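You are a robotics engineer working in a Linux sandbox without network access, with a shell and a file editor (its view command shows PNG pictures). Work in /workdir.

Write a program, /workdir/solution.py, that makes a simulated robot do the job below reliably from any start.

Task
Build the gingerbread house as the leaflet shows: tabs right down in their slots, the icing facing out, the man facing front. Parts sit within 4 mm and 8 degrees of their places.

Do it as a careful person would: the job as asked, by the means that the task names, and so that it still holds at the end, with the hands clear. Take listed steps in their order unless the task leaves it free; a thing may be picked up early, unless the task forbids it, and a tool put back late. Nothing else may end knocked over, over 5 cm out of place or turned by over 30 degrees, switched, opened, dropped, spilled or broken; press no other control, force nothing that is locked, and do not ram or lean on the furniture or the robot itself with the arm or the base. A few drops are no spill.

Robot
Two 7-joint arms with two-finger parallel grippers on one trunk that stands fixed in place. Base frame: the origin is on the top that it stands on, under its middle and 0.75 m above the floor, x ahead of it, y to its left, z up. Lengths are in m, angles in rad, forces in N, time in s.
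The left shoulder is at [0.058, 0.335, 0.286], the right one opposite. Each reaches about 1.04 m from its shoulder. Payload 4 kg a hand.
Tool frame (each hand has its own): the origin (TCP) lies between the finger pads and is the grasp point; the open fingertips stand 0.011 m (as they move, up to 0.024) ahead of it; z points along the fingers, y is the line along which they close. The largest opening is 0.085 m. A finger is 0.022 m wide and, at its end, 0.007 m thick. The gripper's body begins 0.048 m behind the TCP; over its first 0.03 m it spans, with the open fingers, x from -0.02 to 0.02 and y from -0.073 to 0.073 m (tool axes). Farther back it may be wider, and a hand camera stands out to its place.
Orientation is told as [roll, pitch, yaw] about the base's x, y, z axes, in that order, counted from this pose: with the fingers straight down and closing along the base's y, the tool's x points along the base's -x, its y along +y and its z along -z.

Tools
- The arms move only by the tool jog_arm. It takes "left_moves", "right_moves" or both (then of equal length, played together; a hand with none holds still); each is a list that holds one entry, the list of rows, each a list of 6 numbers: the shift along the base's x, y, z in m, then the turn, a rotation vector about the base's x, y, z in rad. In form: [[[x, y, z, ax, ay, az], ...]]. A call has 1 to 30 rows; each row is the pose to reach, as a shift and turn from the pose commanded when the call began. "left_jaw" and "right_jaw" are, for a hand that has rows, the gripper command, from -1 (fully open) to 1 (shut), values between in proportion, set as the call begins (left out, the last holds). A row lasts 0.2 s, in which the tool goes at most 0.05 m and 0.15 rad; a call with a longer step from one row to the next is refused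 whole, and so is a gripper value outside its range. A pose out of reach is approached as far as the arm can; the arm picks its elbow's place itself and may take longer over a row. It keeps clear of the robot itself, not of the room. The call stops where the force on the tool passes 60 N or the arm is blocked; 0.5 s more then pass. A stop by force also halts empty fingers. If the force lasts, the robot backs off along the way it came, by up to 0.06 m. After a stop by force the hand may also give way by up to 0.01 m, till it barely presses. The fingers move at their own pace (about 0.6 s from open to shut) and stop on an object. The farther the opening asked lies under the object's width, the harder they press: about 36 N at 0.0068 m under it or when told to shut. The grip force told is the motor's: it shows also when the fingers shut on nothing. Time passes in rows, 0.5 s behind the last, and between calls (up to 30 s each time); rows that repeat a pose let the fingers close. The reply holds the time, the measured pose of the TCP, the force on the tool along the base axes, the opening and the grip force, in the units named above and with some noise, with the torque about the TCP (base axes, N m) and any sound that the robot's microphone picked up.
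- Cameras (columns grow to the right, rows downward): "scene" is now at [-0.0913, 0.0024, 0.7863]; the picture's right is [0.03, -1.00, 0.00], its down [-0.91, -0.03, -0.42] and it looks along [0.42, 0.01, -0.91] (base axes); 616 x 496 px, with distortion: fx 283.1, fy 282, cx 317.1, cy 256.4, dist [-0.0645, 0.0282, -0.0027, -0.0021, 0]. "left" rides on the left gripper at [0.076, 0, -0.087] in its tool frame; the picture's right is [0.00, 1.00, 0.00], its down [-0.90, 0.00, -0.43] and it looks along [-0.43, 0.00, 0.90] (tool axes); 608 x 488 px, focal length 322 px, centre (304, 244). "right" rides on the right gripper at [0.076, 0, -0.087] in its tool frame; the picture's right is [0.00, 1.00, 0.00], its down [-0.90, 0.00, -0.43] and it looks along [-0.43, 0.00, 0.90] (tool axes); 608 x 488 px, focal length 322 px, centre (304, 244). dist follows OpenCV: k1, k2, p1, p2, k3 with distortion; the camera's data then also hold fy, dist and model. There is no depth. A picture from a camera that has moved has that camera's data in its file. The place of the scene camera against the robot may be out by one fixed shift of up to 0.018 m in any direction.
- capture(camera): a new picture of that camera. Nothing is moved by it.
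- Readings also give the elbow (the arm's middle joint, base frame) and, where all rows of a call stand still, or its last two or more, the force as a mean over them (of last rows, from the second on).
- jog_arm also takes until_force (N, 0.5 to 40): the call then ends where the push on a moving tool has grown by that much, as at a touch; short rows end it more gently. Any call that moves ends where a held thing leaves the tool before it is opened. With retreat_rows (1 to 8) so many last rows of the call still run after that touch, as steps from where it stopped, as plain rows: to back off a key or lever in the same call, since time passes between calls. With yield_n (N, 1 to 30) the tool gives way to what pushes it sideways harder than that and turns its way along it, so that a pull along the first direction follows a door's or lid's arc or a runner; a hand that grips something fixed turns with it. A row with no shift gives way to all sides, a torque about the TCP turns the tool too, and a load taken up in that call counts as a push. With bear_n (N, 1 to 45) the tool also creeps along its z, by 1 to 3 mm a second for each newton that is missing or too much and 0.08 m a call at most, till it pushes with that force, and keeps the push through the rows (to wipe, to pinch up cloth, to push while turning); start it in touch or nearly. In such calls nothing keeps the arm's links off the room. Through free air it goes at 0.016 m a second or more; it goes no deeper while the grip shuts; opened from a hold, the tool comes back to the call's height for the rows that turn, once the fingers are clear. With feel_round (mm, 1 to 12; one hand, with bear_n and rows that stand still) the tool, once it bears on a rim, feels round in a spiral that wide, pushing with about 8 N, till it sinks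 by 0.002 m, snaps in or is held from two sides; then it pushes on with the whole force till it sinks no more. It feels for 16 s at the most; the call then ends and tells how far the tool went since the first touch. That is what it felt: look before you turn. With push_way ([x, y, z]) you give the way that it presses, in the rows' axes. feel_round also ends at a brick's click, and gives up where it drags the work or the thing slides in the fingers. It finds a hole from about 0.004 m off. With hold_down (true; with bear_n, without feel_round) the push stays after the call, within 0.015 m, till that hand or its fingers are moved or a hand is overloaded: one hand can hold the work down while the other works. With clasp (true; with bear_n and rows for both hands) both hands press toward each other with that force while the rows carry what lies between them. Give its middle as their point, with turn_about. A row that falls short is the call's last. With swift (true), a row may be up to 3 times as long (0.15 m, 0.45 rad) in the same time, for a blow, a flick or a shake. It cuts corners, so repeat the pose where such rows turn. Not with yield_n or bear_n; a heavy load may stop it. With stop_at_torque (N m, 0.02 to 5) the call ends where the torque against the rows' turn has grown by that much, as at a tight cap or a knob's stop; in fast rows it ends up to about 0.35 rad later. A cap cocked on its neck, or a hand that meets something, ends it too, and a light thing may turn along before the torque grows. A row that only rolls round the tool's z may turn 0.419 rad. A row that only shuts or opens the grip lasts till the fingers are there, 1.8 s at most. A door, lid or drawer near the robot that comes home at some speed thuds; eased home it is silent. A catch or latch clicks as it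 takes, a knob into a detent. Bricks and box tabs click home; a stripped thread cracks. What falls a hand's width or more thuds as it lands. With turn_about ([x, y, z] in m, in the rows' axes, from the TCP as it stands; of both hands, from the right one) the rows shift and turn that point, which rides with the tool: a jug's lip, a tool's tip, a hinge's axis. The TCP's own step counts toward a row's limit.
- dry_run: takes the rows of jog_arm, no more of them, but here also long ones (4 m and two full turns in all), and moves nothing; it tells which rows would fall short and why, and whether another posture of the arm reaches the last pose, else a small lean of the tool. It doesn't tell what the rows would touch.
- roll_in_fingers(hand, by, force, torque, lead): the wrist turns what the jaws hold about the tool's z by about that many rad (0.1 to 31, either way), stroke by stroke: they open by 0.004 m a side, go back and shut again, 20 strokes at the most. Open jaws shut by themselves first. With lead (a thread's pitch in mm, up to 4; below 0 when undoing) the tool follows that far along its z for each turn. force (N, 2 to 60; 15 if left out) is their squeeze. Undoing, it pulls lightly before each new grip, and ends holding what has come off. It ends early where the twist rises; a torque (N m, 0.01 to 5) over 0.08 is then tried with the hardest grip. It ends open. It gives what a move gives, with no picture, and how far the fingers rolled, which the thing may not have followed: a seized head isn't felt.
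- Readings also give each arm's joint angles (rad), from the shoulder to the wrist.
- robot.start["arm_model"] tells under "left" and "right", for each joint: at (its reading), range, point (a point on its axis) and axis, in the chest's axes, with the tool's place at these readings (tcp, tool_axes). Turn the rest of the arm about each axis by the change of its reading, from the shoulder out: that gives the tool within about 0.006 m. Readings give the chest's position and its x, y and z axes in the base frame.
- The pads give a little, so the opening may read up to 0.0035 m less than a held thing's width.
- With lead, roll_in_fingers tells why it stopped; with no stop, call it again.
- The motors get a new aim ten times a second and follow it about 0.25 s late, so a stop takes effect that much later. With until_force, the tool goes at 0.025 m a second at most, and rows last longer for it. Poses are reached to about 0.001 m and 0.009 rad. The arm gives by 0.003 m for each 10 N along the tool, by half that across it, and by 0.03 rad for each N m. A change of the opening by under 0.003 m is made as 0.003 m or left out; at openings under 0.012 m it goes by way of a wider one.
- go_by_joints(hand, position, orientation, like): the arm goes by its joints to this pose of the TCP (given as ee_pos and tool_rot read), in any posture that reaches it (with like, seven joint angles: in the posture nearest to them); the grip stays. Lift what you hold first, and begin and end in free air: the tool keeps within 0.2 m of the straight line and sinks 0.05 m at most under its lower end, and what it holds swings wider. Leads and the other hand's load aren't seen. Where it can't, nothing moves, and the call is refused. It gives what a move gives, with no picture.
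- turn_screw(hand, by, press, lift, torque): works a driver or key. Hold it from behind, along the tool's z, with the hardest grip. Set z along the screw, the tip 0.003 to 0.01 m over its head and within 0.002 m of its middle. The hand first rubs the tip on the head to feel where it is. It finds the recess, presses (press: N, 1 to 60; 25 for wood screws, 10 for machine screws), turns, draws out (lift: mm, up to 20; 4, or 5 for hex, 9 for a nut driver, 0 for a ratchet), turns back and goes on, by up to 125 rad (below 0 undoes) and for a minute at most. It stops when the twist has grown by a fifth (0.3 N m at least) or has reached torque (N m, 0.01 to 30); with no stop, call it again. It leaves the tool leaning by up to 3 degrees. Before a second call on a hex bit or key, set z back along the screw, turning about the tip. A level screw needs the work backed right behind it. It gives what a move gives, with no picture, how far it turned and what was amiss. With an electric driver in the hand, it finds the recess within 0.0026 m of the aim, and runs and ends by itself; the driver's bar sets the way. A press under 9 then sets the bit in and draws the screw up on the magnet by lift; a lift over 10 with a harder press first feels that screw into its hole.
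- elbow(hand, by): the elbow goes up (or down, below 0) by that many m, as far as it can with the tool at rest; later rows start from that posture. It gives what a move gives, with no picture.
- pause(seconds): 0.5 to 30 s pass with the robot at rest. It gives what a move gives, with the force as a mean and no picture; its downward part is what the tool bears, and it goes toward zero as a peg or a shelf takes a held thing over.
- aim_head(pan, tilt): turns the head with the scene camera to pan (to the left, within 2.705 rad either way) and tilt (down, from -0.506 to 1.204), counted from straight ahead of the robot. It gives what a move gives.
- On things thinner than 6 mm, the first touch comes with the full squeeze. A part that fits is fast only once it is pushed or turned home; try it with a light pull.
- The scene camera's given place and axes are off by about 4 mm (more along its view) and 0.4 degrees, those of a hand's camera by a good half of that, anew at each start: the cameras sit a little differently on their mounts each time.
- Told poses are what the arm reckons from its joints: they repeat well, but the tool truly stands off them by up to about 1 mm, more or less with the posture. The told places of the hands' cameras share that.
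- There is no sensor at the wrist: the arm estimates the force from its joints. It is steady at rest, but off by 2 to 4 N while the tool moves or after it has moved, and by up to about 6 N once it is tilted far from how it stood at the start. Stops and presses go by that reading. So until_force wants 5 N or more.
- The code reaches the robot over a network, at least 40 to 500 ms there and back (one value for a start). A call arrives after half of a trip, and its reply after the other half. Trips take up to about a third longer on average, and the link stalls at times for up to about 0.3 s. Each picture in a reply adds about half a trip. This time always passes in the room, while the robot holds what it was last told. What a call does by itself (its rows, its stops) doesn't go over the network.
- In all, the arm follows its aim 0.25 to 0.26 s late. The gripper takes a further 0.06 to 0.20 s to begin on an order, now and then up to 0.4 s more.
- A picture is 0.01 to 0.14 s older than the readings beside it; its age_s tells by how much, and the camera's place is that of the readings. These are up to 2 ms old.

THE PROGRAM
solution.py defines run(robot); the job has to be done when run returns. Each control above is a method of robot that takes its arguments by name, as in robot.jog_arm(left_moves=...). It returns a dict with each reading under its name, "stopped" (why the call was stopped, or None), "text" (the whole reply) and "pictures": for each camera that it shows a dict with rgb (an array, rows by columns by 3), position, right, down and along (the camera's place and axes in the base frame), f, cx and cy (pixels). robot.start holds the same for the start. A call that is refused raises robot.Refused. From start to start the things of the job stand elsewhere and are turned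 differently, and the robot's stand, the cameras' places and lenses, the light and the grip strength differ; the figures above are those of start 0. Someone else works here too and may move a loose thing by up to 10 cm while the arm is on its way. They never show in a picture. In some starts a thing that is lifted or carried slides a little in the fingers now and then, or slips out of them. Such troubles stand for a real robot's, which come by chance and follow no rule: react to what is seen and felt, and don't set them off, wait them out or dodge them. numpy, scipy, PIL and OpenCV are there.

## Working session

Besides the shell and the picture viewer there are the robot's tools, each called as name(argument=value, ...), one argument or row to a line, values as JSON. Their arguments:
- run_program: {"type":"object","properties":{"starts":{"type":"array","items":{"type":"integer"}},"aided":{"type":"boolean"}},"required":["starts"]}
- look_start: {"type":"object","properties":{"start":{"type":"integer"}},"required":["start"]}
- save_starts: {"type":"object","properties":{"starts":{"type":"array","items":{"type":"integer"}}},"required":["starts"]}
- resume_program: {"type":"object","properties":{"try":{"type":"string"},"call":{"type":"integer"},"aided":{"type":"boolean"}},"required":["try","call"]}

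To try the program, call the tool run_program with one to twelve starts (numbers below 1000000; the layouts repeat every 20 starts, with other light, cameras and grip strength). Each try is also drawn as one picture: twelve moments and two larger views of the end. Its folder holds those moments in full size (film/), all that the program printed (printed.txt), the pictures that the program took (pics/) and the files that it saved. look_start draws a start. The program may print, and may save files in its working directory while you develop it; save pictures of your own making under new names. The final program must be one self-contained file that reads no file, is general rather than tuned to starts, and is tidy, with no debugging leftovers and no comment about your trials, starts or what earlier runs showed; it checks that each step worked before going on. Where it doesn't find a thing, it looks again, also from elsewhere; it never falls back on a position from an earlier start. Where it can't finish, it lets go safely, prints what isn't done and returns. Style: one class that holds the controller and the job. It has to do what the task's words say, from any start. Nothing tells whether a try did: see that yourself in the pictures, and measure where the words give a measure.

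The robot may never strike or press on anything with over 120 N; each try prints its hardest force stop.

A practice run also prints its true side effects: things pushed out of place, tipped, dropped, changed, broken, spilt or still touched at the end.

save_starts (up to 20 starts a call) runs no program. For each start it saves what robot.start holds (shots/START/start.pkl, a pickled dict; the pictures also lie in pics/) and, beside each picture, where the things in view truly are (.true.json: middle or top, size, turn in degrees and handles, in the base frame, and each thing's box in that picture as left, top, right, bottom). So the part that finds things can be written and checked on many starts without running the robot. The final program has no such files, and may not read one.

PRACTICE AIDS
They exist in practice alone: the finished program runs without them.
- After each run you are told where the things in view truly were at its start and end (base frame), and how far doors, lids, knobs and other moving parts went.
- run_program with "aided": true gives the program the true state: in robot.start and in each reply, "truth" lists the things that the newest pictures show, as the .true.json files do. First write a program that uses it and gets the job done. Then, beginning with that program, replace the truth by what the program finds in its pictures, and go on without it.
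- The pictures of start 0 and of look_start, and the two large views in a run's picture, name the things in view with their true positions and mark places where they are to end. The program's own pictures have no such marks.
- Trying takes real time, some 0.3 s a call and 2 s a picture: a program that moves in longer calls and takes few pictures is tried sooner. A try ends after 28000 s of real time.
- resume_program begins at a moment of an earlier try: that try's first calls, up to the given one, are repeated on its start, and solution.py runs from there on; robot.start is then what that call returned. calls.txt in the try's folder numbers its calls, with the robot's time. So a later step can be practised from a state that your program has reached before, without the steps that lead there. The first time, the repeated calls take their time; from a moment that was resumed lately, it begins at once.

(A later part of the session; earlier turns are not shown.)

```bash
cd /workdir; cat build.py; sed -n 1,420p src/b_job.py
```

```text
import sys
s=open('/workdir/src/a_vision.py').read()+open('/workdir/src/b_job.py').read()
open('/workdir/dev/sol.py','w').write(s)
if len(sys.argv)>1:
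    d=open('/workdir/src/z_debug.py').read()
    if len(sys.argv)>2: d=d.replace('#HOOK',sys.argv[2])
    s+=d
open('/workdir/solution.py','w').write(s)


# ---------------------------------------------------------------- the arms

HANDS = ("left", "right")
OTHER = {"left": "right", "right": "left"}
SHOULDERS = {"left": np.array([0.058, 0.335, 0.286]), "right": np.array([0.058, -0.335, 0.286])}
WRIST = np.array([0, 0, -0.31])
PINCH = pose((0, 0, 0.0175))
ELBOW_IN, ELBOW_OUT = [0.3, 0.5, 0, 1.2, 0, 1.4, -0.7], [-0.5, 0.6, -0.3, 1.2, 0.2, 1.4, -0.8]


def posture(hand, tool):
    """A tool pose as its lean from straight down, its heading, its wrist's twist and its reach."""
    axis = np.cross(-Z, tool[:3, 2])
    lean = unit(axis) * np.arctan2(np.linalg.norm(axis), -tool[2, 2])
    ahead = -(pose(turn=-lean) @ tool)[:3, 0]
    arm = apply(tool, WRIST) - SHOULDERS[hand]
    bearing = np.arctan2(arm[1], arm[0])
    twist = (np.arctan2(ahead[1], ahead[0]) - bearing) % (2 * np.pi) - np.pi
    return Record(lean=lean, heading=bearing + twist + np.pi, twist=twist, reach=np.linalg.norm(arm))


def strain(hand, tool):
    """How awkward a tool pose is for the arm: under 1 it is easy, over 10 it is out of reach."""
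    arm = posture(hand, tool)
    return (100 * max(arm.reach - 0.69, 0) + 1000 * max(arm.reach - 0.72, 0.29 - arm.reach, 0)
            + 0.1 * abs(arm.twist) + 20 * max(abs(arm.twist) - 2.6, 0))


def crowding(gap):
    return 0.15 * max(12 - gap / MM, 0) + 2 * max(3 - gap / MM, 0)


def route(hand, *stops, pace=0.045):
    """One tool pose a row through the stops, turning the way that keeps the wrist in its range."""
    rows = []
    for start, end in zip(stops, stops[1:]):
        a, b = posture(hand, start), posture(hand, end)
        angle = np.linalg.norm(b.lean - a.lean + (b.heading - a.heading) * Z)
        count = int(max(np.linalg.norm(end[:3, 3] - start[:3, 3]) / pace, angle / 0.125)) + 1
        for k in np.arange(1, count + 1) / count:
            rows.append(pose(start[:3, 3] * (1 - k) + end[:3, 3] * k, a.lean * (1 - k) + b.lean * k)
                        @ pose(turn=(a.heading * (1 - k) + b.heading * k) * Z) @ DOWN)
    return rows


def raised(frame, height):
    return pose(height * Z) @ frame


def drawn_back(tool, length):
    return tool @ pose(-length * Z)


def aimed(eye, target, roll=0):
    """The tool pose whose camera stands at the eye and looks at the target, fingers uppermost."""
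    along = unit(target - eye)
    down = unit(Z - along * along[2])
    camera = pose(eye)
    camera[:3, :3] = np.array([np.cross(down, along), down, along]).T
    return camera @ turned(Z, roll) @ inverse(MOUNT)


# ---------------------------------------------------------------- the leaflet
# The site's frame starts at the middle of the ground's top: x to the right, y to the back, z up.

TAB = 9.0
BOARD, BACK = -12.4 * MM, 0.135
LEAFLET = pose((0, 0.165, BOARD)) @ turned(X, -35)
LYING = turned(X, -90)


def place(x, y, z=-TAB, yaw=0):
    return pose(np.array([x, y, z]) * MM) @ turned(Z, yaw)


def roof_place(side):
    return place(side * 61.7, 22, 54.7 - TAB, side * 90) @ turned(X, -40) @ pose(-3.5 * MM * Y)


STEPS = [
    ("window gable", place(0, 72, yaw=180)), ("door gable", place(0, -28)),
    ("wall", place(-51, 22, yaw=-90)), ("wall", place(51, 22, yaw=90)),
    ("roof", roof_place(1)), ("roof", roof_place(-1)),
    ("candy stick", place(0, 22, 115 - TAB, 90)),
    ("lollipop", place(103, 30, -10)), ("lollipop", place(-103, 30, -10)),
    ("man", place(-36, -78)), ("fir", place(-92, -68)), ("fir", place(92, -68)),
]


def hold(x, z, width, across=0, under=0.92, firm=3.0):
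    """Where the pads pinch a part, its width there, how far under it they close, a firm squeeze."""
    return Record(frame=place(x, 0, z, across), width=width * MM, under=under * MM, firm=firm,
                  edgewise=across != 0)


def edge_hold(x, z, width, across, shared=True):
    """A hold on a lying part's edges; a shared one leaves room for the other hand's usual hold."""
    return Record(frame=place(x, 0, z) @ turned(Y, across), width=width * MM, under=1.2 * MM,
                  firm=2.5 if width < 55 else 5, edgewise=True, shared=shared)


HOLDS = {
    "door gable": hold(0, 103, 8), "window gable": hold(0, 103, 8), "wall": hold(0, 51, 8),
    "roof": hold(8, 65, 7, firm=3.5), "fir": hold(0, 61, 8, firm=2.5),
    "man": hold(0, 41, 43.2, across=90, firm=2), "lollipop": hold(0, 65, 10, firm=2),
    "candy stick": hold(0, 10, 16, under=2.3),
}
IN_ITS_HOLE = hold(0, 65, 10, under=0.8, firm=1)
GABLE_EDGES = [edge_hold(0, -4.5, 59.2, 90), edge_hold(0, 125.5, 26, 90, shared=False)]
EDGE_HOLDS = {
    "door gable": GABLE_EDGES, "window gable": GABLE_EDGES,
    "wall": [edge_hold(x, 35.4, 51.6, 0) for x in (-41, 41)]
    + [edge_hold(x, 30.6, 61.2, 0, shared=False) for x in (-15, 0, 15)],
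    "roof": [edge_hold(x, 37.3, 73, 0, shared=abs(x) > 30) for x in (-55, -40, -20, 0, 20, 52)],
    "fir": [edge_hold(0, 5, 22.6, 90), edge_hold(0, 19, 50.6, 90), edge_hold(0, 41, 39, 90, shared=False)],
    "man": [edge_hold(0, 12, 34, 90), edge_hold(0, 44.5, 43, 90, shared=False),
            edge_hold(0, 63.5, 22.6, 90, shared=False)],
    "lollipop": [edge_hold(0, 59.8, 26.6, across, shared=across == 90) for across in (90, 45, 135)],
    "candy stick": [],
}
HOLDERS = {"door gable": (84, 10), "window gable": (84, 10), "roof": (174, 10), "wall": (74, 10),
           "fir": (42, 10), "man": (42, 10), "lollipop": (26, 16)}
TWO_FACED = ("fir", "lollipop", "candy stick")
DISC, RIM = 59.8 * MM * Z, 4.5 * MM * Z

# How far a fit may move a part: three shifts, then three turns.
STANDING = np.array([4 * MM, 4 * MM, 0.2 * MM, 1 * DEG, 1 * DEG, 3 * DEG])
SLIDING = np.array([3 * MM, 0.4 * MM, 3 * MM, 0.4 * DEG, 3 * DEG, 0.4 * DEG])
GLIDING = np.array([3 * MM, 0.1 * MM, 3 * MM, 1e-4, 2 * DEG, 1e-4])
LEANING = np.array([0.3 * MM, 0.3 * MM, 1 * MM, 3 * DEG, 3 * DEG, 4 * DEG])
FREE = np.repeat((3 * MM, 3 * DEG), 3)
STEADY = (1e-5, 1e-5)


class HouseBuilder:
    """Drives the two arms and works through the leaflet."""

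    def __init__(self, robot):
        self.robot, self.kit = robot, kit()
        self.tool, self.opening, self.squeeze = {}, {}, {}
        self.mounts = {hand: np.eye(4) for hand in HANDS}
        self.held = dict.fromkeys(HANDS)
        self.ground, self.site, self.told = None, None, ""
        self.parts, self.holders = [], []
        self.read(robot.start)
        self.aim = dict(self.tool)

    # ------------------------------------------------------------ moving

    def read(self, reply):
        for hand, part in self.held.items():
            turn = Rotation.from_euler("xyz", reply[hand + "_tool_rot"]).as_rotvec()
            self.tool[hand] = pose(reply[hand + "_ee_pos"], turn) @ DOWN
            self.opening[hand] = reply[hand + "_gripper_width"]
            self.squeeze[hand] = reply[hand + "_grasp_force"]
            if part:
                part.pose = self.tool[hand] @ part.seat
        return reply

    def move(self, paths, opening=None, **terms):
        """Plays each hand's tool poses, one a row; the opening is the first hand's. Returns whether they arrived."""
        count = max(map(len, paths.values()))
        for first in range(0, count, 30):
            order, ends = dict(terms), {}
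            for hand, path in paths.items():
                some = (path + [path[-1]] * count)[first:min(first + 30, count)]
                order[hand + "_moves"], ends[hand] = [self.rows(hand, some)], some[-1]
            if opening is not None:
                order[next(iter(paths)) + "_jaw"] = float(max(1 - 2 * opening / FULL_OPENING, -1))
            reply = self.read(self.robot.jog_arm(**order))
            self.told = f"{reply['stopped']} {reply['text']}"
            arrived = not reply["stopped"] and "out of reach" not in self.told
            for hand, end in ends.items():
                miss = inverse(end) @ self.tool[hand]
                share = 0.3 if arrived else 1
                self.aim[hand] = end @ pose(share * miss[:3, 3], share * rotvec(miss))
            if not arrived:
                return False
        return True

    def rows(self, hand, path):
        rows, last = [], np.zeros(3)
        for target in path:
            turn = rotvec(target @ inverse(self.aim[hand]))
            other_way = turn - unit(turn) * 2 * np.pi
            last = min(turn, other_way, key=lambda t: np.linalg.norm(t - last))
            rows.append(np.r_[target[:3, 3] - self.aim[hand][:3, 3], last].tolist())
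        return rows

    def way(self, hand, *stops, pace=0.045):
        return route(hand, self.aim[hand], *stops, pace=pace)

    def travel(self, paths, opening=None):
        """A move through free air, which has to arrive."""
        if self.move(paths, opening):
            return
        for hand, part in self.held.items():
            if part and (self.squeeze[hand] < 0.3 or f"({hand} hand): the held thing left" in self.told):
                part.pose = None
                self.release(hand, self.opening[hand] + 0.012, 0.04)
                raise RuntimeError("it has slipped out of the fingers")
        if "meet the other arm" in self.told and not self.held["right"]:
            if self.move({"right": self.across("right", self.parking("right"))}):
                self.swing("right", self.parking("right"), ELBOW_OUT)
        raise RuntimeError("a move through free air did not arrive")

    def go(self, hand, *stops, pace=0.045, opening=None):
        self.travel({hand: self.way(hand, *stops, pace=pace)}, opening)

    def set_fingers(self, hand, opening, rows=1):
        self.move({hand: [self.aim[hand]] * rows}, opening)

    def feel_down(self, hand, target):
        """Moves the fingers on to a pose till they touch something. Returns how far short they stopped."""
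        near = drawn_back(target, 0.028)
        self.move({hand: self.way(hand, near, pace=0.02) + route(hand, near, target, pace=0.0025)}, until_force=6)
        return (inverse(self.tool[hand]) @ target)[2, 3]

    def swing(self, hand, target, like):
        angles = Rotation.from_matrix((target @ DOWN)[:3, :3]).as_euler("xyz")
        self.read(self.robot.go_by_joints(hand=hand, position=target[:3, 3].tolist(),
                                          orientation=angles.tolist(), like=like))
        self.aim[hand] = self.tool[hand]

    def at(self, x, y, z):
        return apply(self.site, (x, y, z))

    def upright(self, x, y, z, heading, lean=0):
        """The tool over a point of the site, its camera looking along a heading, leaning to the right."""
        return self.site @ pose((x, y, z), lean * DEG * Y) @ turned(Z, heading) @ DOWN

    def watcher_to(self, part, target):
        """The right hand's way to where its camera watches a part at a pose from the front."""
        x, y, z = apply(inverse(self.site) @ target, part.shape.middle)
        close = part.name == "lollipop"
        for limit in np.arange(0.1 if close else 0.02, -0.07, -0.02):
            back, height = (y - 0.23, 0.17) if close else (min(y - 0.28, -0.22), 0.22)
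            eye = self.at(np.clip(x, -0.1, limit), back, height)
            tool = aimed(eye, self.at(x, y, z * 0.6 + (0 if close else 0.04)), roll=8)
            if posture("right", tool).reach < 0.715:
                break
        return self.way("right", tool)

    def parking(self, hand):
        return self.upright(0.38, 0.12, 0.3, 90) if hand == "left" else self.upright(-0.26, -0.5, 0.25, 80)

    def over(self, start, end, but):
        """The height of the tallest thing, but one, near the straight way between two points."""
        line = np.linspace(start[:2], end[:2], 30)
        top = self.site[2, 3]
        for thing in self.things(but):
            points = apply(thing.pose, skeleton(thing.shape))
            if np.linalg.norm(points[:, None, :2] - line, axis=-1).min() < 0.1:
                top = max(top, points[:, 2].max())
        return top

    def across(self, hand, target):
        """A hand's way up, over whatever stands between, and down to a pose."""
        tool, part = self.aim[hand], self.held[hand]
        load = apply(part.seat, skeleton(part.shape)) if part else [fingertip(0) * Z]
        hanging = max(end[2, 3] - apply(end, load)[:, 2].min() for end in (tool, target))
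        height = self.over(tool[:3, 3], target[:3, 3], part) + hanging + 0.02
        up, down = (raised(end, max(height - end[2, 3], 0)) for end in (tool, target))
        return self.way(hand, up, down, target)

    def park(self, hand):
        if not self.held[hand] and not np.allclose(self.aim[hand], self.parking(hand), atol=0.03):
            self.travel({hand: self.across(hand, self.parking(hand))}, FULL_OPENING)

    def set_out(self, hand, target, opening=None):
        """Sends a hand to a pose, once the other one, if it is empty, is out of its way."""
        self.park(OTHER[hand])
        self.travel({hand: self.across(hand, target)}, opening)

    # ------------------------------------------------------------ seeing

    def things(self, but=None):
        known = [self.ground] + self.holders + self.parts
        return [thing for thing in known if thing and thing.pose is not None and thing is not but]

    def look(self, camera):
        """A camera's view. A right hand that offers a part stands behind it, and so is not masked."""
        picture = self.robot.capture(camera=camera)["pictures"][camera]
        hand = camera if camera in HANDS else None
        tools = {camera: self.tool[camera]} if camera == "left" and self.held["right"] else self.tool
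        return make_view(picture, hand, tools, self.opening, self.mounts.get(hand))

    def find_ground(self):
        """Finds the ground with the head's camera, then closely with the left hand's."""
        shape = self.kit["ground"]
        self.travel({hand: self.way(hand, raised(tool, max(0.3 - tool[2, 3], 0))) for hand, tool in self.tool.items()})
        anywhere = lattice(grid(np.arange(0.1, 0.9, 0.012), span(0.6, 0.012), (0.018,)),
                           [turned(Z, yaw) @ LYING for yaw in range(0, 180, 9)])
        for pan, tilt in ((0, 1.1), (0.5, 1.0), (-0.5, 1.0), (0, 0.9)):
            self.read(self.robot.aim_head(pan=pan, tilt=tilt))
            views = [self.look("scene")]
            poses = promising(views, shape, anywhere, 0.7)
            if len(poses) == 0:
                continue
            guess = poses[likeness(views, shape, poses).argmax()]
            x, y, _ = guess[:3, 3] - SHOULDERS["left"]
            bearing = float(np.arctan2(y, x))
            self.swing("left", pose(guess[:3, 3] + 0.24 * Z, (bearing + np.pi) * Z) @ DOWN,
                       [-bearing, 0.3, 0, 1.5, 0, 1.3, 0])
            views = [self.look("left")]
            for reach, yaws in ((0.06, np.ravel(span(9, 4.5) + [[0], [90]])), (0.015, span(5, 1))):
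                poses = lattice(guess[:3, 3] + grid(span(reach, reach / 10), span(reach, reach / 10), (0,)),
                                [turned(Z, yaw) @ pose(turn=rotvec(guess)) for yaw in yaws])
                guess = poses[likeness(views, shape, poses).argmax()]
            found = []
            for flip in (0, 180):
                ground = Record(name="ground", shape=shape, pose=guess @ turned(Y, flip))
                fit(views, [ground], [(ground, ground.pose, np.array([5, 2, 5, 5, 30, 5]) * 1e-3)], reach=8)
                found.append(ground)
            self.ground = max(found, key=lambda ground: ground.match)
            if self.ground.match > 0.5:
                self.site = self.ground.pose @ inverse(LYING) @ pose(6 * MM * Z)
                return views
        raise RuntimeError("the ground was not found")

    def follow_ground(self, views):
        """The ground lies loose: keeps track of it and of the places and parts on it."""
        before = self.ground.pose
        fit([Record(**vars(view)) for view in views], self.things(), [(self.ground, before, GLIDING)])
        change = self.ground.pose @ inverse(before)
        self.site = change @ self.site
        for part in self.parts:
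            if part.end is not None:
                part.end = change @ part.end
            if part.done:
                part.pose = change @ part.pose

    def tour(self):
        """Views of the board from all sides, by both hands."""
        views = []
        for left in ((-0.07, 0.05, 0.2, 90, -25), (0.11, 0.04, 0.2, 90, 30), (0.27, -0.06, 0.17, 70, -15)):
            self.set_out("left", self.upright(*left), FULL_OPENING)
            views.append(self.look("left"))
        for left, eye, target in (((0.10, -0.01, 0.2, 10), (-0.04, -0.34, 0.25), (0.18, -0.02, 0.06)),
                                  ((0.0, 0.04, 0.24, 90), (0.0, -0.3, 0.22), (0.0, 0.0, 0.05)),
                                  ((-0.10, 0.02, 0.22, 170), (-0.14, -0.36, 0.27), (-0.17, -0.04, 0.05))):
            self.travel({"left": self.across("left", self.upright(*left)),
                         "right": self.way("right", aimed(self.at(*eye), self.at(*target), roll=8))})
            views += [self.look(hand) for hand in HANDS]
        return views

    def survey(self):
        """Finds the ground, sets both hand cameras right on it, and finds the parts."""
        views = self.find_ground()
        self.swing("right", self.parking("right"), ELBOW_IN)
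        views += self.tour()
        spread = np.array([3 * MM, 2 * MM, 3 * MM, 1e-3, 0.02, 1e-3])
        for reach in (12, 9, 6, 4):
            for view in views:
                view.camera = view.tool @ self.mounts[view.hand] @ MOUNT
            fit(views, [self.ground], [(self.ground, self.ground.pose, spread)], mounts=self.mounts, reach=reach)
        self.site = self.ground.pose @ inverse(LYING) @ pose(6 * MM * Z)
        for name in HOLDS:
            for _ in range([step for step, _ in STEPS].count(name)):
                part = Record(name=name, shape=self.kit[name], hold=HOLDS[name], pose=None, goal=None,
                              end=None, grip=None, tried=[], done=False)
                self.parts.append(part)
                if self.search(views, part) and name in HOLDERS:
                    width, height = HOLDERS[name]
                    block = plate(oblong(0, height / 2, width, height), thickness=24)
                    self.holders.append(Record(name="holder", shape=block, pose=part.pose))
                part.origin = part.pose

    def search(self, views, part):
        """Looks in the views for a part that stands on the board (the stick lies)."""
        shape, lying = part.shape, part.name == "candy stick"
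        part.pose = None
        spots = grid(span(0.5, 0.004), np.arange(-0.26, 0.15, 0.004), (BOARD + 0.4 * MM,))
        if lying:
            spots = promising(views, Record(ink=RED, probes=shape.probes[20:50], middle=shape.middle),
                              self.site @ lattice(spots, [np.eye(4)]), 0.15)
            spots = apply(inverse(self.site), spots[:, :3, 3])
        poses = self.site @ lattice(spots, [turned(Z, yaw) for yaw in (range(0, 180, 6) if lying else (0, 90))])
        for other in self.things():
            if other.name != "holder":
                middles = apply(inverse(other.pose), poses[:, :3] @ np.r_[shape.middle, 1])
                poses = poses[distance_to(other.shape, middles) > 0.007]
        poses = promising(views, shape, poses, 0.5 if lying else 0.6)
        if part.name not in TWO_FACED:
            poses = np.concatenate([poses, poses @ turned(Z, 180)])
        scores = likeness(views, shape, poses, slant=0 if lying else 0.3)
        if len(poses) == 0 or scores.max() < (0.095 if lying else 0.13):
            return False
        part.pose = poses[scores.argmax()]
        fit(views, self.things(), [(part, part.pose, STANDING)], wobble=STEADY, reach=4)
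        return True

    def hunt(self, views, part):
        """Looks for a part that may be anywhere on the board; once without the leaflet's misleading pictures."""
        found = []
        for some in ([short_of(view, *apply(self.site @ LEAFLET, (-X, X))) for view in views], views):
            self.pin_down(some, part, self.likely_poses(some, part), 10 * MM)
            if part.pose is not None and apply(inverse(self.site) @ part.pose, part.shape.middle)[1] < BACK:
                found.append(part.pose)
        part.pose = None
        if found:
            self.best_fit(views, part, found, None, FREE * 1e-3, (5,), wobble=STEADY)

    def likely_poses(self, views, part):
        """The poses in which a part would best match the views, for each way it may lie, lean or stand."""
        shape = part.shape
        fresh = [unexplained(view, self.things(part), shape.ink) for view in views]
        speck = Record(ink=shape.ink, middle=0 * Z, probes=table(grid(*[span(0.006, 0.012)] * 3), 0 * Z, 0 * Z, shape.ink))
        spots = grid(span(0.5, 0.007), np.arange(-0.26, BACK, 0.007), (BOARD,))
        spots[(np.abs(spots[:, :2]) < self.ground.shape.high[::2]).all(1), 2] = 0
        seeds = [place @ turned(Z, yaw) for place in (part.origin, part.end) if place is not None
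                 for yaw in (0, 45, 90, 135)]
        for tilt, spin in [(-90, 0), (90, 0), *product(span(66, 22), (0, 90, 180, 270))]:
            stance = turned(X, tilt) @ turned(Y, spin) @ pose(-shape.middle)
            lift = 4 * MM - apply(stance, np.insert(shape.outline, 1, 0, axis=1))[:, 2].min()
            places = promising(views, speck, self.site @ lattice(spots + lift * Z, [np.eye(4)]), 0.4)
            poses = (places[:, None] @ [turned(Z, yaw) @ stance for yaw in range(0, 360, 12)]).reshape(-1, 4, 4)
            for count, keep in ((12, 3000), (150, 1 if spin or tilt % 90 else 8)):
```

```bash
cd /workdir; sed -n 420,720p src/b_job.py
```

```text
            for count, keep in ((12, 3000), (150, 1 if spin or tilt % 90 else 8)):
                poses = poses[np.argsort(-likeness(fresh, sketch(shape, count), poses, slant=0))[:keep]]
            seeds += list(poses)
        return seeds

    def pin_down(self, views, part, seeds, size):
        """Measures a part that is roughly in one of some poses. Its pose is None if it does not show there."""
        shape = part.shape
        fresh = [unexplained(view, self.things(part), shape.ink) for view in views]
        for count in (100, 250, 250):
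            guesses = [seeds[0], *climb(fresh, sketch(shape, count), np.array(seeds), size)]
            self.best_fit(views, part, guesses, None, FREE, (5,), wobble=STEADY)
            seeds = [part.pose @ about(shape.middle, turned(axis, angle))
                     for axis, angle in [(X, 0), (X, 180), (Z, 180), *product([Y], range(20, 360, 20))]]
            size /= 2
        if not self.shows(part):
            part.pose = None
        elif part.name == "candy stick":
            _, y, z = part.pose[2, :3]
            part.pose = part.pose @ about(shape.middle, turned(X, -np.arctan2(y, z) / DEG))

    # ------------------------------------------------------------ planning a grip

    def clearance(self, tool, opening, but, beside=None):
        """The least gap between a hand and the board, the leaflet, any thing but one, or a hand beside it."""
        points = apply(tool, np.vstack(hand_boxes(opening)))
        gap = min(points[:, 2].min() - self.site[2, 3] - BOARD + 4 * MM,
                  -apply(inverse(self.site @ LEAFLET), points)[:, 1].max())
        for thing in self.things(but):
            if np.linalg.norm(thing.pose[:3, 3] - tool[:3, 3]) < 0.35:
                gap = min(gap, distance_to(thing.shape, apply(inverse(thing.pose), points)).min())
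        if beside:
            points = apply(inverse(self.tool[beside]), points)
            for box in hand_boxes(self.opening[beside]):
                gap = min(gap, np.maximum(box.min(0) - points, points - box.max(0)).max(1).min())
        return gap

    def plan(self, part):
        """A grip (the left tool in the part's frame) that is clear and easy at both ends of the way, if any."""
        stick, width = part.name == "candy stick", part.hold.width
        leans = (0,) if stick or part.name == "roof" else span(36, 12)
        shifts, rolls = (span(0.036, 0.012), span(30, 15)) if stick else ((0,), (0,))
        flips = (0, 180) if stick or part.name in TWO_FACED and part.pose[2, 2] < 0.8 else (0,)
        options = []
        for side, lean, shift, roll, flip in product((0, 180), leans, shifts, rolls, flips):
            grip = (pose(shift * X) @ part.hold.frame @ turned(Y, lean) @ turned(Z, side)
                    @ DOWN @ inverse(PINCH))
            start = part.pose @ about(part.shape.middle, turned(X, roll))
            end = self.site @ part.goal @ turned(Z, flip)
            cost = abs(lean) / 30 + abs(roll) / 20 + abs(shift) / 0.02
            cost += sum(strain("left", tool) for tool in (start @ grip, raised(start @ grip, 0.06), end @ grip))
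            if (start @ grip)[2, 2] < -0.6:
                options.append(Record(cost=cost, grip=grip, start=start, end=end))
        best = None
        for option in sorted(options, key=lambda option: option.cost):
            if best and option.cost > best.cost:
                break
            option.gaps = (self.clearance(option.start @ option.grip, width + 0.014, part, self.held["right"] and "right"),
                           self.clearance(option.end @ option.grip, width + 0.006, part))
            option.cost += sum(map(crowding, option.gaps))
            if best is None or option.cost < best.cost:
                best = option
        return best if best and best.gaps[0] > -2 * MM and best.cost < 60 else None

    def plan_by_edges(self, part):
        """The hand and grip to lift a lying part, if any; best is one by which the right hand can offer it."""
        upper_face, options = turned(Z, 180 * (part.pose[2, 1] > 0)), []
        for hand, hold, side in product(HANDS, EDGE_HOLDS[part.name], (0, 180)):
            grip = drawn_back(upper_face @ hold.frame @ turned(X, -90) @ turned(Z, side),
                              fingertip(hold.width) - part.shape.high[1])
            tool, offers = part.pose @ grip, hand == "right" and hold.shared
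            gap = self.clearance(drawn_back(tool, 2 * MM), min(hold.width + 0.008, FULL_OPENING), part)
            cost = strain(hand, tool) + strain(hand, raised(tool, 0.07)) + crowding(gap + 3 * MM)
            cost += np.linalg.norm(hold.frame[:3, 3] - part.shape.middle) / 0.05
            cost += sum(4 * (hand == tried.hand) + 2 * (hold is tried.hold) for tried in part.tried)
            cost += strain(hand, self.offering(inverse(grip))) * 3 if offers else 6
            if gap > -2 * MM and cost < 40:
                options.append(Record(cost=cost, hand=hand, hold=hold, grip=grip, offers=offers, gap=gap))
        return min(options, key=lambda option: option.cost, default=None)

    def room(self, part, poses):
        """For each of some poses, how freely the part would lie there."""
        points = np.array([apply(place, skeleton(part.shape)) for place in poses])
        return sum(np.minimum(distance_to(thing.shape, apply(inverse(thing.pose), points)).min(1), 0.025)
                   * (1 if thing.name in ("ground", "holder") else 5) for thing in self.things(part))

    # ------------------------------------------------------------ a part that has fallen

    def offering(self, seat):
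        """The right tool's pose in which a part so seated stands upright in front of the house."""
        tool = self.site @ turned(Z, 55 - np.arctan2(seat[2, 1], seat[2, 0]) / DEG) @ inverse(seat)
        tool[:3, 3] = self.at(-0.03, -0.14, 0.19)
        return tool

    def look_closely(self, hand, part, grip):
        """Brings a hand over a lying part, and measures it again on the way down."""
        self.set_out(hand, drawn_back(part.pose @ grip, 0.08), FULL_OPENING)
        views = [self.look(hand)]
        self.go(hand, drawn_back(part.pose @ grip, 0.04))
        views.append(self.look(hand))
        spread = FREE * (0.5, 0.15, 0.5, 0.2, 1, 0.2)
        self.best_fit(views, part, [part.pose], None, spread, (6, 12), wobble=STEADY)
        if not self.shows(part):
            part.pose = None
            raise RuntimeError("it does not lie where it was seen")

    def drag(self, part):
        """Draws a part some way into the open, with the fingertips on its top."""
        moved = [pose((x, y, 0)) @ part.pose for x, y in arc(0, 0, 0.035)]
        shift = moved[self.room(part, moved).argmax()][:3, 3] - part.pose[:3, 3]
        corners = apply(part.pose, np.insert(part.shape.outline, 1, 0, axis=1))
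        top = corners[corners[:, 2] > corners[:, 2].max() - 0.01].mean(0)
        top[2] += part.shape.high[1] * abs(part.pose[2, 1]) + fingertip(0)
        tools = [pose(top, heading * DEG * Z) @ DOWN for heading in range(0, 360, 30)]
        costs = {(hand, k): strain(hand, tool) + crowding(self.clearance(tool, 0, part))
                 for hand, (k, tool) in product(HANDS, enumerate(tools))}
        hand, k = min(costs, key=costs.get)
        if costs[hand, k] > 15:
            raise RuntimeError("no hand can get at it where it lies")
        self.set_out(hand, raised(tools[k], 0.04), 0.004)
        self.feel_down(hand, raised(tools[k], -0.01))
        self.move({hand: self.way(hand, pose(shift) @ self.aim[hand], pace=0.004)}, bear_n=5)
        self.aim[hand], part.pose = self.tool[hand], None
        self.go(hand, raised(self.aim[hand], 0.04), pace=0.01)

    def lift_by_edges(self, part, plan):
        """Lifts a lying part, and offers it to the left hand or else lays it down in a better spot."""
        hand, opening = plan.hand, min(plan.hold.width + 0.01, FULL_OPENING)
        part.tried.append(plan)
        self.look_closely(hand, part, plan.grip)
        target, advance = part.pose @ plan.grip, fingertip(plan.hold.width) - fingertip(opening)
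        self.go(hand, drawn_back(target, 0.03), opening=opening)
        reached = self.feel_down(hand, drawn_back(target, -advance - 0.005)) < 0.003 + 2 * part.shape.high[1]
        self.go(hand, drawn_back(self.aim[hand], advance + 0.001))
        if not (reached and self.pinch(hand, plan.hold)):
            self.go(hand, drawn_back(target, 0.06), pace=0.01, opening=opening)
            part.pose = None
            raise RuntimeError("the fingers found no hold on its edges")
        part.seat = self.between_pads(inverse(self.tool[hand]) @ part.pose, inverse(plan.grip))
        part.edges, self.held[hand] = plan.hold, part
        self.go(hand, drawn_back(target, 0.02), pace=0.005)
        part.tried.clear()
        if plan.offers:
            self.offer(part)
        else:
            self.lay_down(hand)

    def offer(self, part):
        """Holds the part upright in the right hand, and measures it there."""
        for _ in range(3):
            self.set_out("right", self.offering(part.seat))
            middle, views = apply(part.pose, part.shape.middle), [self.look("right")]
            for eye in ((0.19, 0.06, 0.11), (0.1, 0.18, 0.13)):
                self.set_out("left", aimed(middle + self.site[:3, :3] @ eye, middle), FULL_OPENING)
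                views.append(self.look("left"))
            swung = [self.tool["right"] @ about(PINCH[:3, 3], turned(Y, angle)) @ part.seat
                     for angle in sorted(span(90, 15), key=abs)]
            self.pin_down(views, part, swung, 4 * MM)
            if part.pose is None:
                break
            part.seat = inverse(self.tool["right"]) @ part.pose
            if part.pose[2, 2] > np.cos(6 * DEG):
                return
        self.lay_down("right")

    def lay_down(self, hand):
        """Lays the part that a hand holds by its edges in a free spot where it can be lifted well."""
        part = self.held[hand]

        def cost(place):
            tool, part.pose = place @ inverse(part.seat), place
            plan = self.plan_by_edges(part)
            gap = self.clearance(raised(tool, 0.015), FULL_OPENING, part)
            return strain(hand, tool) + crowding(gap) + (plan.cost if plan else 40)

        flat = [turned(Z, heading) @ DOWN @ part.seat for heading in range(0, 360, 30)]
        spots = grid(np.arange(-0.2, 0.15, 0.02), np.arange(-0.16, 0.1, 0.02), (BOARD + part.shape.high[1],))
        poses = self.site @ lattice(spots, [pose(-apply(turn, part.shape.middle)) @ turn for turn in flat])
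        target = min(poses[np.argsort(-self.room(part, poses))[:60]], key=cost) @ inverse(part.seat)
        self.set_out(hand, raised(target, 0.04))
        self.feel_down(hand, raised(target, -0.005))
        self.release(hand, part.edges.width + 0.01, 0.07)
        part.pose = None

    # ------------------------------------------------------------ taking a part

    def retrieve(self, part):
        """Does the next thing that brings a fallen part nearer to being taken the usual way."""
        if self.held["right"]:
            self.lay_down("right")
        elif len(part.tried) < 2 and (plan := self.plan_by_edges(part)):
            self.lift_by_edges(part, plan)
        else:
            part.tried.clear()
            self.drag(part)

    def approach(self, part):
        """Brings the left hand over the part and measures where it is now. Returns the plan to take it."""
        stick = part.name == "candy stick"
        for _ in range(6):
            if part.pose is None:
                if self.held["right"]:
                    self.lay_down("right")
                self.hunt(self.tour(), part)
            if part.pose is None:
                raise RuntimeError("it is nowhere to be seen")
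            if self.in_its_hole(part):
                raise RuntimeError("it already stands in its hole")
            plan = self.plan(part)
            if plan is None:
                self.retrieve(part)
                continue
            self.set_out("left", drawn_back(plan.start @ plan.grip, 0.055), part.hold.width + 0.01)
            views, expected = [self.look("left")], apply(part.pose, part.shape.middle)
            if stick and part.pose[2, 3] < self.site[2, 3] + BOARD * 0.7:
                self.search(views, part)
            else:
                spread = STANDING * (0.5, 1, 1, 0.5, 0.5, 0.7)
                self.best_fit(views, part, [part.pose], part.pose, spread, (6, 14), wobble=STEADY)
                if not (self.shows(part) or self.held["right"]):
                    part.pose = None
            if part.pose is not None and np.linalg.norm(apply(part.pose, part.shape.middle) - expected) < 0.012:
                if self.held["right"]:
                    part.seat = inverse(self.tool["right"]) @ part.pose
                again = self.plan(part)
                if again is None:
                    continue
                if np.linalg.norm(rotvec(inverse(self.aim["left"]) @ again.start @ again.grip)) > 0.15:
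                    self.set_out("left", drawn_back(again.start @ again.grip, 0.055))
                return again
        raise RuntimeError("it does not stay where it was seen")

    def pinch(self, hand, hold):
        """Closes the fingers on a part. Returns whether they hold it.

        More than a millimetre under its width they would dent it. So slight a pinch turns out
        now firm and now feeble, and a feeble one is made again.
        """
        width = hold.width
        for attempt, enough in enumerate(hold.firm * np.geomspace(1, 0.35, 14)):
            self.set_fingers(hand, width - hold.under, rows=2)
            if self.squeeze[hand] > enough:
                return True
            if self.squeeze[hand] < 0.5:
                width -= 0.3 * MM if hold.edgewise else 0.02 * MM * (attempt > 3)
            width = min(width, self.opening[hand] + (0.25 + 0.1 * self.squeeze[hand]) * MM)
            if width < 0.7 * hold.width or width < hold.width - 5 * MM:
                break
            self.set_fingers(hand, hold.width + 0.004)
        return False

    def take(self, part):
        plan = self.approach(part)
        for shift in (0, 0.02, -0.02, 0.04) if part.name == "candy stick" else (0, 0):
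            grip = pose(shift * X) @ plan.grip
            if self.feel_down("left", plan.start @ grip) < 2 * MM:
                break
            self.go("left", drawn_back(plan.start @ grip, 0.028))
        else:
            if plan.gaps[0] < 3 * MM:
                self.retrieve(part)
            raise RuntimeError("the fingers met something on the way down")
        if not self.pinch("left", part.hold):
            self.release("left", part.hold.width + 0.01, 0.06)
            raise RuntimeError("the fingers found no hold on it")
        if self.held["right"]:
            self.release("right", part.edges.width + 0.012, 0.06)
        part.seat = self.between_pads(inverse(self.tool["left"]) @ plan.start, inverse(grip))
        part.end, part.done, self.held["left"] = plan.end, False, part
        self.go("left", raised(self.aim["left"], 0.02), pace=0.008)
        self.park("right")

    @staticmethod
    def between_pads(seat, meant):
        """A part's pose in the hand, laid flat between the pads as the grip meant it to lie."""
        slide = PINCH[:3, 3]
        change = seat @ inverse(meant)
        shift = (apply(change, slide) - slide) * (1, 0, 1)
        return pose(slide + shift, rotvec(change) * Y) @ pose(-slide) @ meant

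    def release(self, hand, opening, retreat):
        """Opens the fingers and draws them back, slowly at first."""
        self.held[hand] = None
        self.set_fingers(hand, opening)
        clear, away = (drawn_back(self.aim[hand], length) for length in (retreat - 0.035, retreat))
        self.travel({hand: self.way(hand, clear, pace=0.008) + route(hand, clear, away)})

    def let_go(self, part):
        """Lets go of a part in its place; a lollipop first comes to rest between the loosened fingers."""
        if part.name == "lollipop":
            self.set_fingers("left", part.hold.width + 0.0028, rows=6)
        widths = part.hold.width + np.array([0.014, 0.009, 0.005])
        roomy = [width for width in widths if self.clearance(self.aim["left"], width, part) > 3 * MM]
        self.release("left", max(roomy, default=widths[-1]), 0.06 + 0.02 * part.hold.edgewise)

    # ------------------------------------------------------------ measuring a part

    def best_fit(self, views, part, guesses, frame, spread, reaches, **terms):
        """Fits the part from each guess and keeps the result that finds the most edges."""
        best = None
        for guess, reach in product(guesses, reaches):
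```

```bash
cd /workdir; sed -n 720,990p src/b_job.py
```

```text
        for guess, reach in product(guesses, reaches):
            part.pose = guess
            loose = (part, guess @ pose(part.shape.middle) if frame is None else frame, spread)
            fit([Record(**vars(view)) for view in views], self.things(), [loose], reach=reach, **terms)
            if best is None or part.hits * part.match > 1.2 * best[0] * best[1]:
                best = part.hits, part.match, part.pose
        part.hits, part.match, part.pose = best

    def measure_held(self, face_on):
        """Measures the held part against the ground; returns its pose in the hand's told frame.

        Seen from its edge, a part only tells whether it has slid; then None is returned.
        """
        part, views = self.held["left"], [self.look(hand) for hand in HANDS]
        if face_on:
            part.sweets = part.seat, sweet_rows(views[0], part.shape, part.seat)
        elif abs(row_shift(part.sweets[1], sweet_rows(views[0], part.shape, part.sweets[0]))) > 3:
            return None
        fit(views, self.things(), [], [self.ground])
        tool = views[0].camera @ inverse(self.mounts["left"] @ MOUNT)
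        guesses, spread = [tool @ part.seat], SLIDING * (0.25, 1, 0.25, 1, 0.25, 1)
        if face_on:
            slides = lattice(grid(span(0.016, 0.002), (0,), span(0.016, 0.002)),
                             [turned(Y, angle) for angle in span(24, 2)])
            poses = tool @ PINCH @ slides @ inverse(PINCH) @ part.seat
            guesses.append(poses[likeness(views, part.shape, poses).argmax()])
            if part.name == "lollipop":
                guesses.append(guesses[0] @ pose(3.5 * MM * Z))
            spread = SLIDING * (np.array([1, 2, 1, 4, 1, 4]) if part.hold.edgewise else 1)
        self.best_fit(views, part, guesses, tool @ PINCH, spread, (4, 9) if face_on else (4,),
                      anchors=[self.ground], wobble=(0.3 * MM, 0.6e-3))
        if face_on and not self.shows(part) or part.name == "candy stick" and self.squeeze["left"] < 0.5:
            self.held["left"], part.pose = None, None
            raise RuntimeError("it is not in the hand")
        part.seat = inverse(tool) @ part.pose
        return inverse(self.tool["left"]) @ part.pose

    @staticmethod
    def shows(part):
        return part.hits > 20 and part.match > (0.06 if part.name == "candy stick" else 0.25)

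    @staticmethod
    def misfit(part, goal):
        """How far a part's middle is from its place, and by how many degrees it is turned."""
        change = inverse(goal) @ part.pose
        turn = rotvec(change) * ((0, 1, 1) if part.name == "candy stick" else 1)
        middle = part.shape.high * Z / 2
        return np.linalg.norm(apply(change, middle) - middle), np.linalg.norm(turn) / DEG

    def is_home(self, part, goal):
        """Whether a held part is right down. Held by its edges it is harder to measure, but a miss leaves it high."""
        shift, turn = self.misfit(part, goal)
        low = part.hold.edgewise and part.pose[2, 3] < goal[2, 3]
        return shift < (5 if low else 2.5) * MM and turn < 3

    def in_its_hole(self, part):
        placed = part.name == "lollipop" and part.grip is not None and part.pose is not None
        return placed and self.misfit(part, part.end)[0] < 6 * MM

    def examine(self, views, part):
        """Measures a part that should sit in its place. Returns its misfit."""
        if part.name == "lollipop":
            leans = [(0, 0)] + arc(0, 0, 5.5 * DEG, pieces=8)[1:]
            guesses = [part.end @ about(RIM, pose(turn=(x, y, 0))) for x, y in leans]
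            self.best_fit(views, part, guesses, part.end @ pose(RIM), LEANING, (5,), anchors=[self.ground])
        else:
            slips = (0, -0.008, 0.008) if part.name == "candy stick" else (0,)
            self.best_fit(views, part, [part.end @ pose(slip * X) for slip in slips],
                          part.end @ pose(part.shape.middle), FREE, (5, 12), anchors=[self.ground])
        return self.misfit(part, part.end)

    # ------------------------------------------------------------ setting a part

    def bring(self, part, target):
        """Carries the part to a pose, where the right hand's camera comes to watch it."""
        tool = target @ inverse(part.seat)
        if np.linalg.norm((tool - self.aim["left"])[:2, 3]) < 0.025:
            left = self.way("left", tool, pace=0.01)
        else:
            self.park("right")
            left = self.across("left", tool)
        right = self.watcher_to(part, target)
        self.travel({"left": left, "right": [self.aim["right"]] * max(len(left) - len(right) + 2, 0) + right})

    def faces_front(self, goal):
        return abs(goal[:3, 0] @ self.site[:3, 0]) > 0.5

    def line_up(self, part, goal):
        """Measures the held part and brings it to just over its place. Returns its seat in the hand.

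        The watcher has to see the part along the line of the fingers, so some are first shown to it.
        """
        if self.faces_front(goal) and not part.hold.edgewise:
            self.bring(part, raised(goal, 0.018))
            return self.measure_held(face_on=True)
        x, y, _ = apply(inverse(self.site), goal[:3, 3])
        spot, yaws = {"candy stick": ((0, y, 0.14), (0, 180)), "man": ((-0.19, y, 0.045), (-90,))}.get(
            part.name, ((np.sign(x) * 0.16, y, 0.075), (0,)))
        self.bring(part, min((self.site @ pose(spot) @ turned(Z, yaw) for yaw in yaws),
                             key=lambda shown: strain("left", shown @ inverse(part.seat))))
        seat = self.measure_held(face_on=True)
        if part.name == "wall":
            askew = goal @ turned(Z, -22 * np.sign(x))
            stops = [raised(askew, 0.085), raised(askew, 0.022)]
            last = route("left", *(end @ inverse(seat) for end in (stops[-1], raised(goal, 0.018))), pace=0.001)
        else:
            yaw = np.arctan2(*(inverse(self.site) @ goal)[1::-1, 0])
            stops = [self.site @ pose(spot, yaw * Z), raised(goal, 0.045), raised(goal, 0.022)]
            last = []
        self.travel({"left": self.way("left", *(end @ inverse(seat) for end in stops)) + last,
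                     "right": self.watcher_to(part, goal)})
        return self.measure_held(face_on=False)

    def set_down(self, part):
        """Puts the held part in its place, and lets go once it is seen to be home."""
        goal = final = part.end
        press = 0 if part.name in ("candy stick", "roof") else 1 * MM
        if part.name == "roof":
            second = any(other.name == "roof" and other.done for other in self.parts)
            steep = [goal @ pose((0, 3.5 * MM, 7 * MM * np.sin(angle * DEG))) @ turned(X, angle) @ pose(-3.5 * MM * Y)
                     for angle in ((8, 8) if second else (5, 1))]
            goal, final = steep[0] @ pose(2 * MM * Z), steep[1]
        for _ in range(4):
            seat = self.line_up(part, goal)
            if seat is not None:
                stops = (end @ inverse(seat) for end in (raised(goal, 0.012), goal, raised(final, -press)))
                self.move({"left": self.way("left", *stops, pace=0.004)}, until_force=7)
                if self.measure_held(self.faces_front(goal)) is not None and self.is_home(part, final):
                    return self.let_go(part)
            self.go("left", raised(self.aim["left"], 0.022), pace=0.008)
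        raise RuntimeError("it does not go into its place")

    def plant(self, part):
        """Sticks the held lollipop in its hole in stages, since a miss pushes it up between the pads."""
        self.bring(part, raised(part.end, 0.018))
        for aside in (0, 0, 1.2, -1.2, 2.2, -2.2):
            hole = pose(aside * MM * self.site[:3, 0]) @ part.end
            seat = self.measure_held(face_on=True)
            for heights in ((13,), (12, 6.3), (0,)):
                stops = (raised(hole, height * MM) @ inverse(seat) for height in heights)
                self.move({"left": self.way("left", *stops, pace=0.002)}, until_force=7)
                seat = self.measure_held(face_on=True)
                if (inverse(part.end) @ part.pose)[2, 3] > (heights[-1] + 2) * MM:
                    break
            else:
                grip = inverse(part.end) @ self.aim["left"]
                part.grip = pose((part.hold.frame - grip @ PINCH)[:3, 3] * (1, 0, 1)) @ grip
                return self.let_go(part)
            self.go("left", raised(part.end, 0.016) @ inverse(seat), pace=0.004)
        raise RuntimeError("it does not go into its hole")

    def inspect(self, part):
        """Looks closely whether a part that was let go sits in its place. Returns its misfit."""
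        x, y, _ = apply(inverse(self.site), part.end[:3, 3])
        if part.name in ("wall", "roof"):
            self.travel({"left": self.across("left", self.upright(np.sign(x) * 0.1, y, 0.17, 90 + np.sign(x) * 80))})
        views = [self.look(hand) for hand in HANDS]
        self.follow_ground(views)
        misfit = self.examine(views, part)
        if not self.shows(part):
            part.pose, part.done = None, False
            raise RuntimeError("it is not in its place")
        return misfit

    def stand_up(self, part):
        """A lollipop has play in its hole and topples unless it is let go quite upright; sees to that."""
        past = np.zeros(3)
        for slack in np.arange(1.25, 2.5, 0.1):
            misfit = self.inspect(part)
            fall = (apply(inverse(part.end) @ part.pose, DISC) - DISC) * (1, 1, 0)
            if misfit[1] < 4 and np.linalg.norm(rotvec(inverse(part.end) @ part.pose)[:2]) < slack * DEG:
                return misfit
            self.set_fingers("left", 0.03)
            if self.feel_down("left", part.end @ pose(fall * X) @ part.grip) < 2 * MM:
                part.grip, past = pose(-0.12 * fall * Y) @ part.grip, 0.7 * past - 0.08 * fall * X
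                self.pinch("left", IN_ITS_HOLE)
                self.move({"left": self.way("left", part.end @ pose(past) @ part.grip, pace=0.0015)})
            self.let_go(part)
        return self.inspect(part)

    # ------------------------------------------------------------ the job

    def effort(self, part, goal):
        if part.pose is None:
            return np.inf
        return np.linalg.norm(part.pose[:3, 3] - goal[:3, 3]) + np.linalg.norm(rotvec(inverse(part.pose) @ goal))

    def install(self, part):
        """Takes the part and sets it, again if need be. Returns whether it sits in its place."""
        for attempt in range(9):
            try:
                if not self.held["left"] and self.in_its_hole(part):
                    self.set_out("left", drawn_back(part.end @ part.grip, 0.06), 0.03)
                    self.travel({"right": self.watcher_to(part, part.end)})
                else:
                    if not self.held["left"]:
                        self.take(part)
                    (self.plant if part.name == "lollipop" else self.set_down)(part)
                shift, turn = (self.stand_up if part.name == "lollipop" else self.inspect)(part)
                lenient = attempt > 1 or part.name == "lollipop"
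                part.done = (shift < 3.8 * MM and turn < 7.5) if lenient else (shift < 2.5 * MM and turn < 3.5)
                if part.done:
                    return True
                print(f"{part.name}: {shift / MM:.1f} mm and {turn:.0f} degrees out of place")
            except (RuntimeError, self.robot.Refused) as trouble:
                print(f"{part.name}: {trouble}")
        return False

    def review(self):
        """Looks the house over from all sides, and sets again what has shifted and can be reached."""
        views = self.tour()
        self.follow_ground(views)
        for part in self.parts:
            if part.done:
                shift, turn = self.examine(views, part)
                if self.shows(part):
                    part.done = shift < 3.5 * MM and turn < (3.5 if part.name == "lollipop" else 6.3)
                elif part.name != "wall":
                    part.pose, part.done = None, False
        for part in self.parts:
            if not part.done and part.end is not None and part.name in TWO_FACED + ("man",):
                self.install(part)

    def wind_up(self):
        """Puts down whatever a hand still holds, and takes both hands clear."""
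        if self.held["right"]:
            self.lay_down("right")
        part = self.held["left"]
        if part:
            target = (part.end if part.origin is None else part.origin) @ inverse(part.seat)
            self.park("right")
            self.move({"left": self.across("left", raised(target, 0.03))})
            self.feel_down("left", target)
            self.let_go(part)
        self.set_out("left", self.upright(0.1, 0.05, 0.28, 90))

    def build(self):
        self.survey()
        for name, goal in STEPS:
            spare = [part for part in self.parts if part.name == name and part.goal is None]
            part = min(spare, key=lambda part: self.effort(part, self.site @ goal))
            part.goal = goal
            if not self.install(part):
                return
        self.review()

    def work(self):
        for stage in (self.build, self.wind_up):
            try:
                stage()
            except (RuntimeError, self.robot.Refused) as trouble:
                print(trouble)
            if self.site is None:
                break
        missing = [name for name, _ in STEPS]
        for part in self.parts:
            if part.done:
                missing.remove(part.name)
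        print("Not done: " + ", ".join(missing) if missing else "The house is built.")


def run(robot):
    HouseBuilder(robot).work()
```

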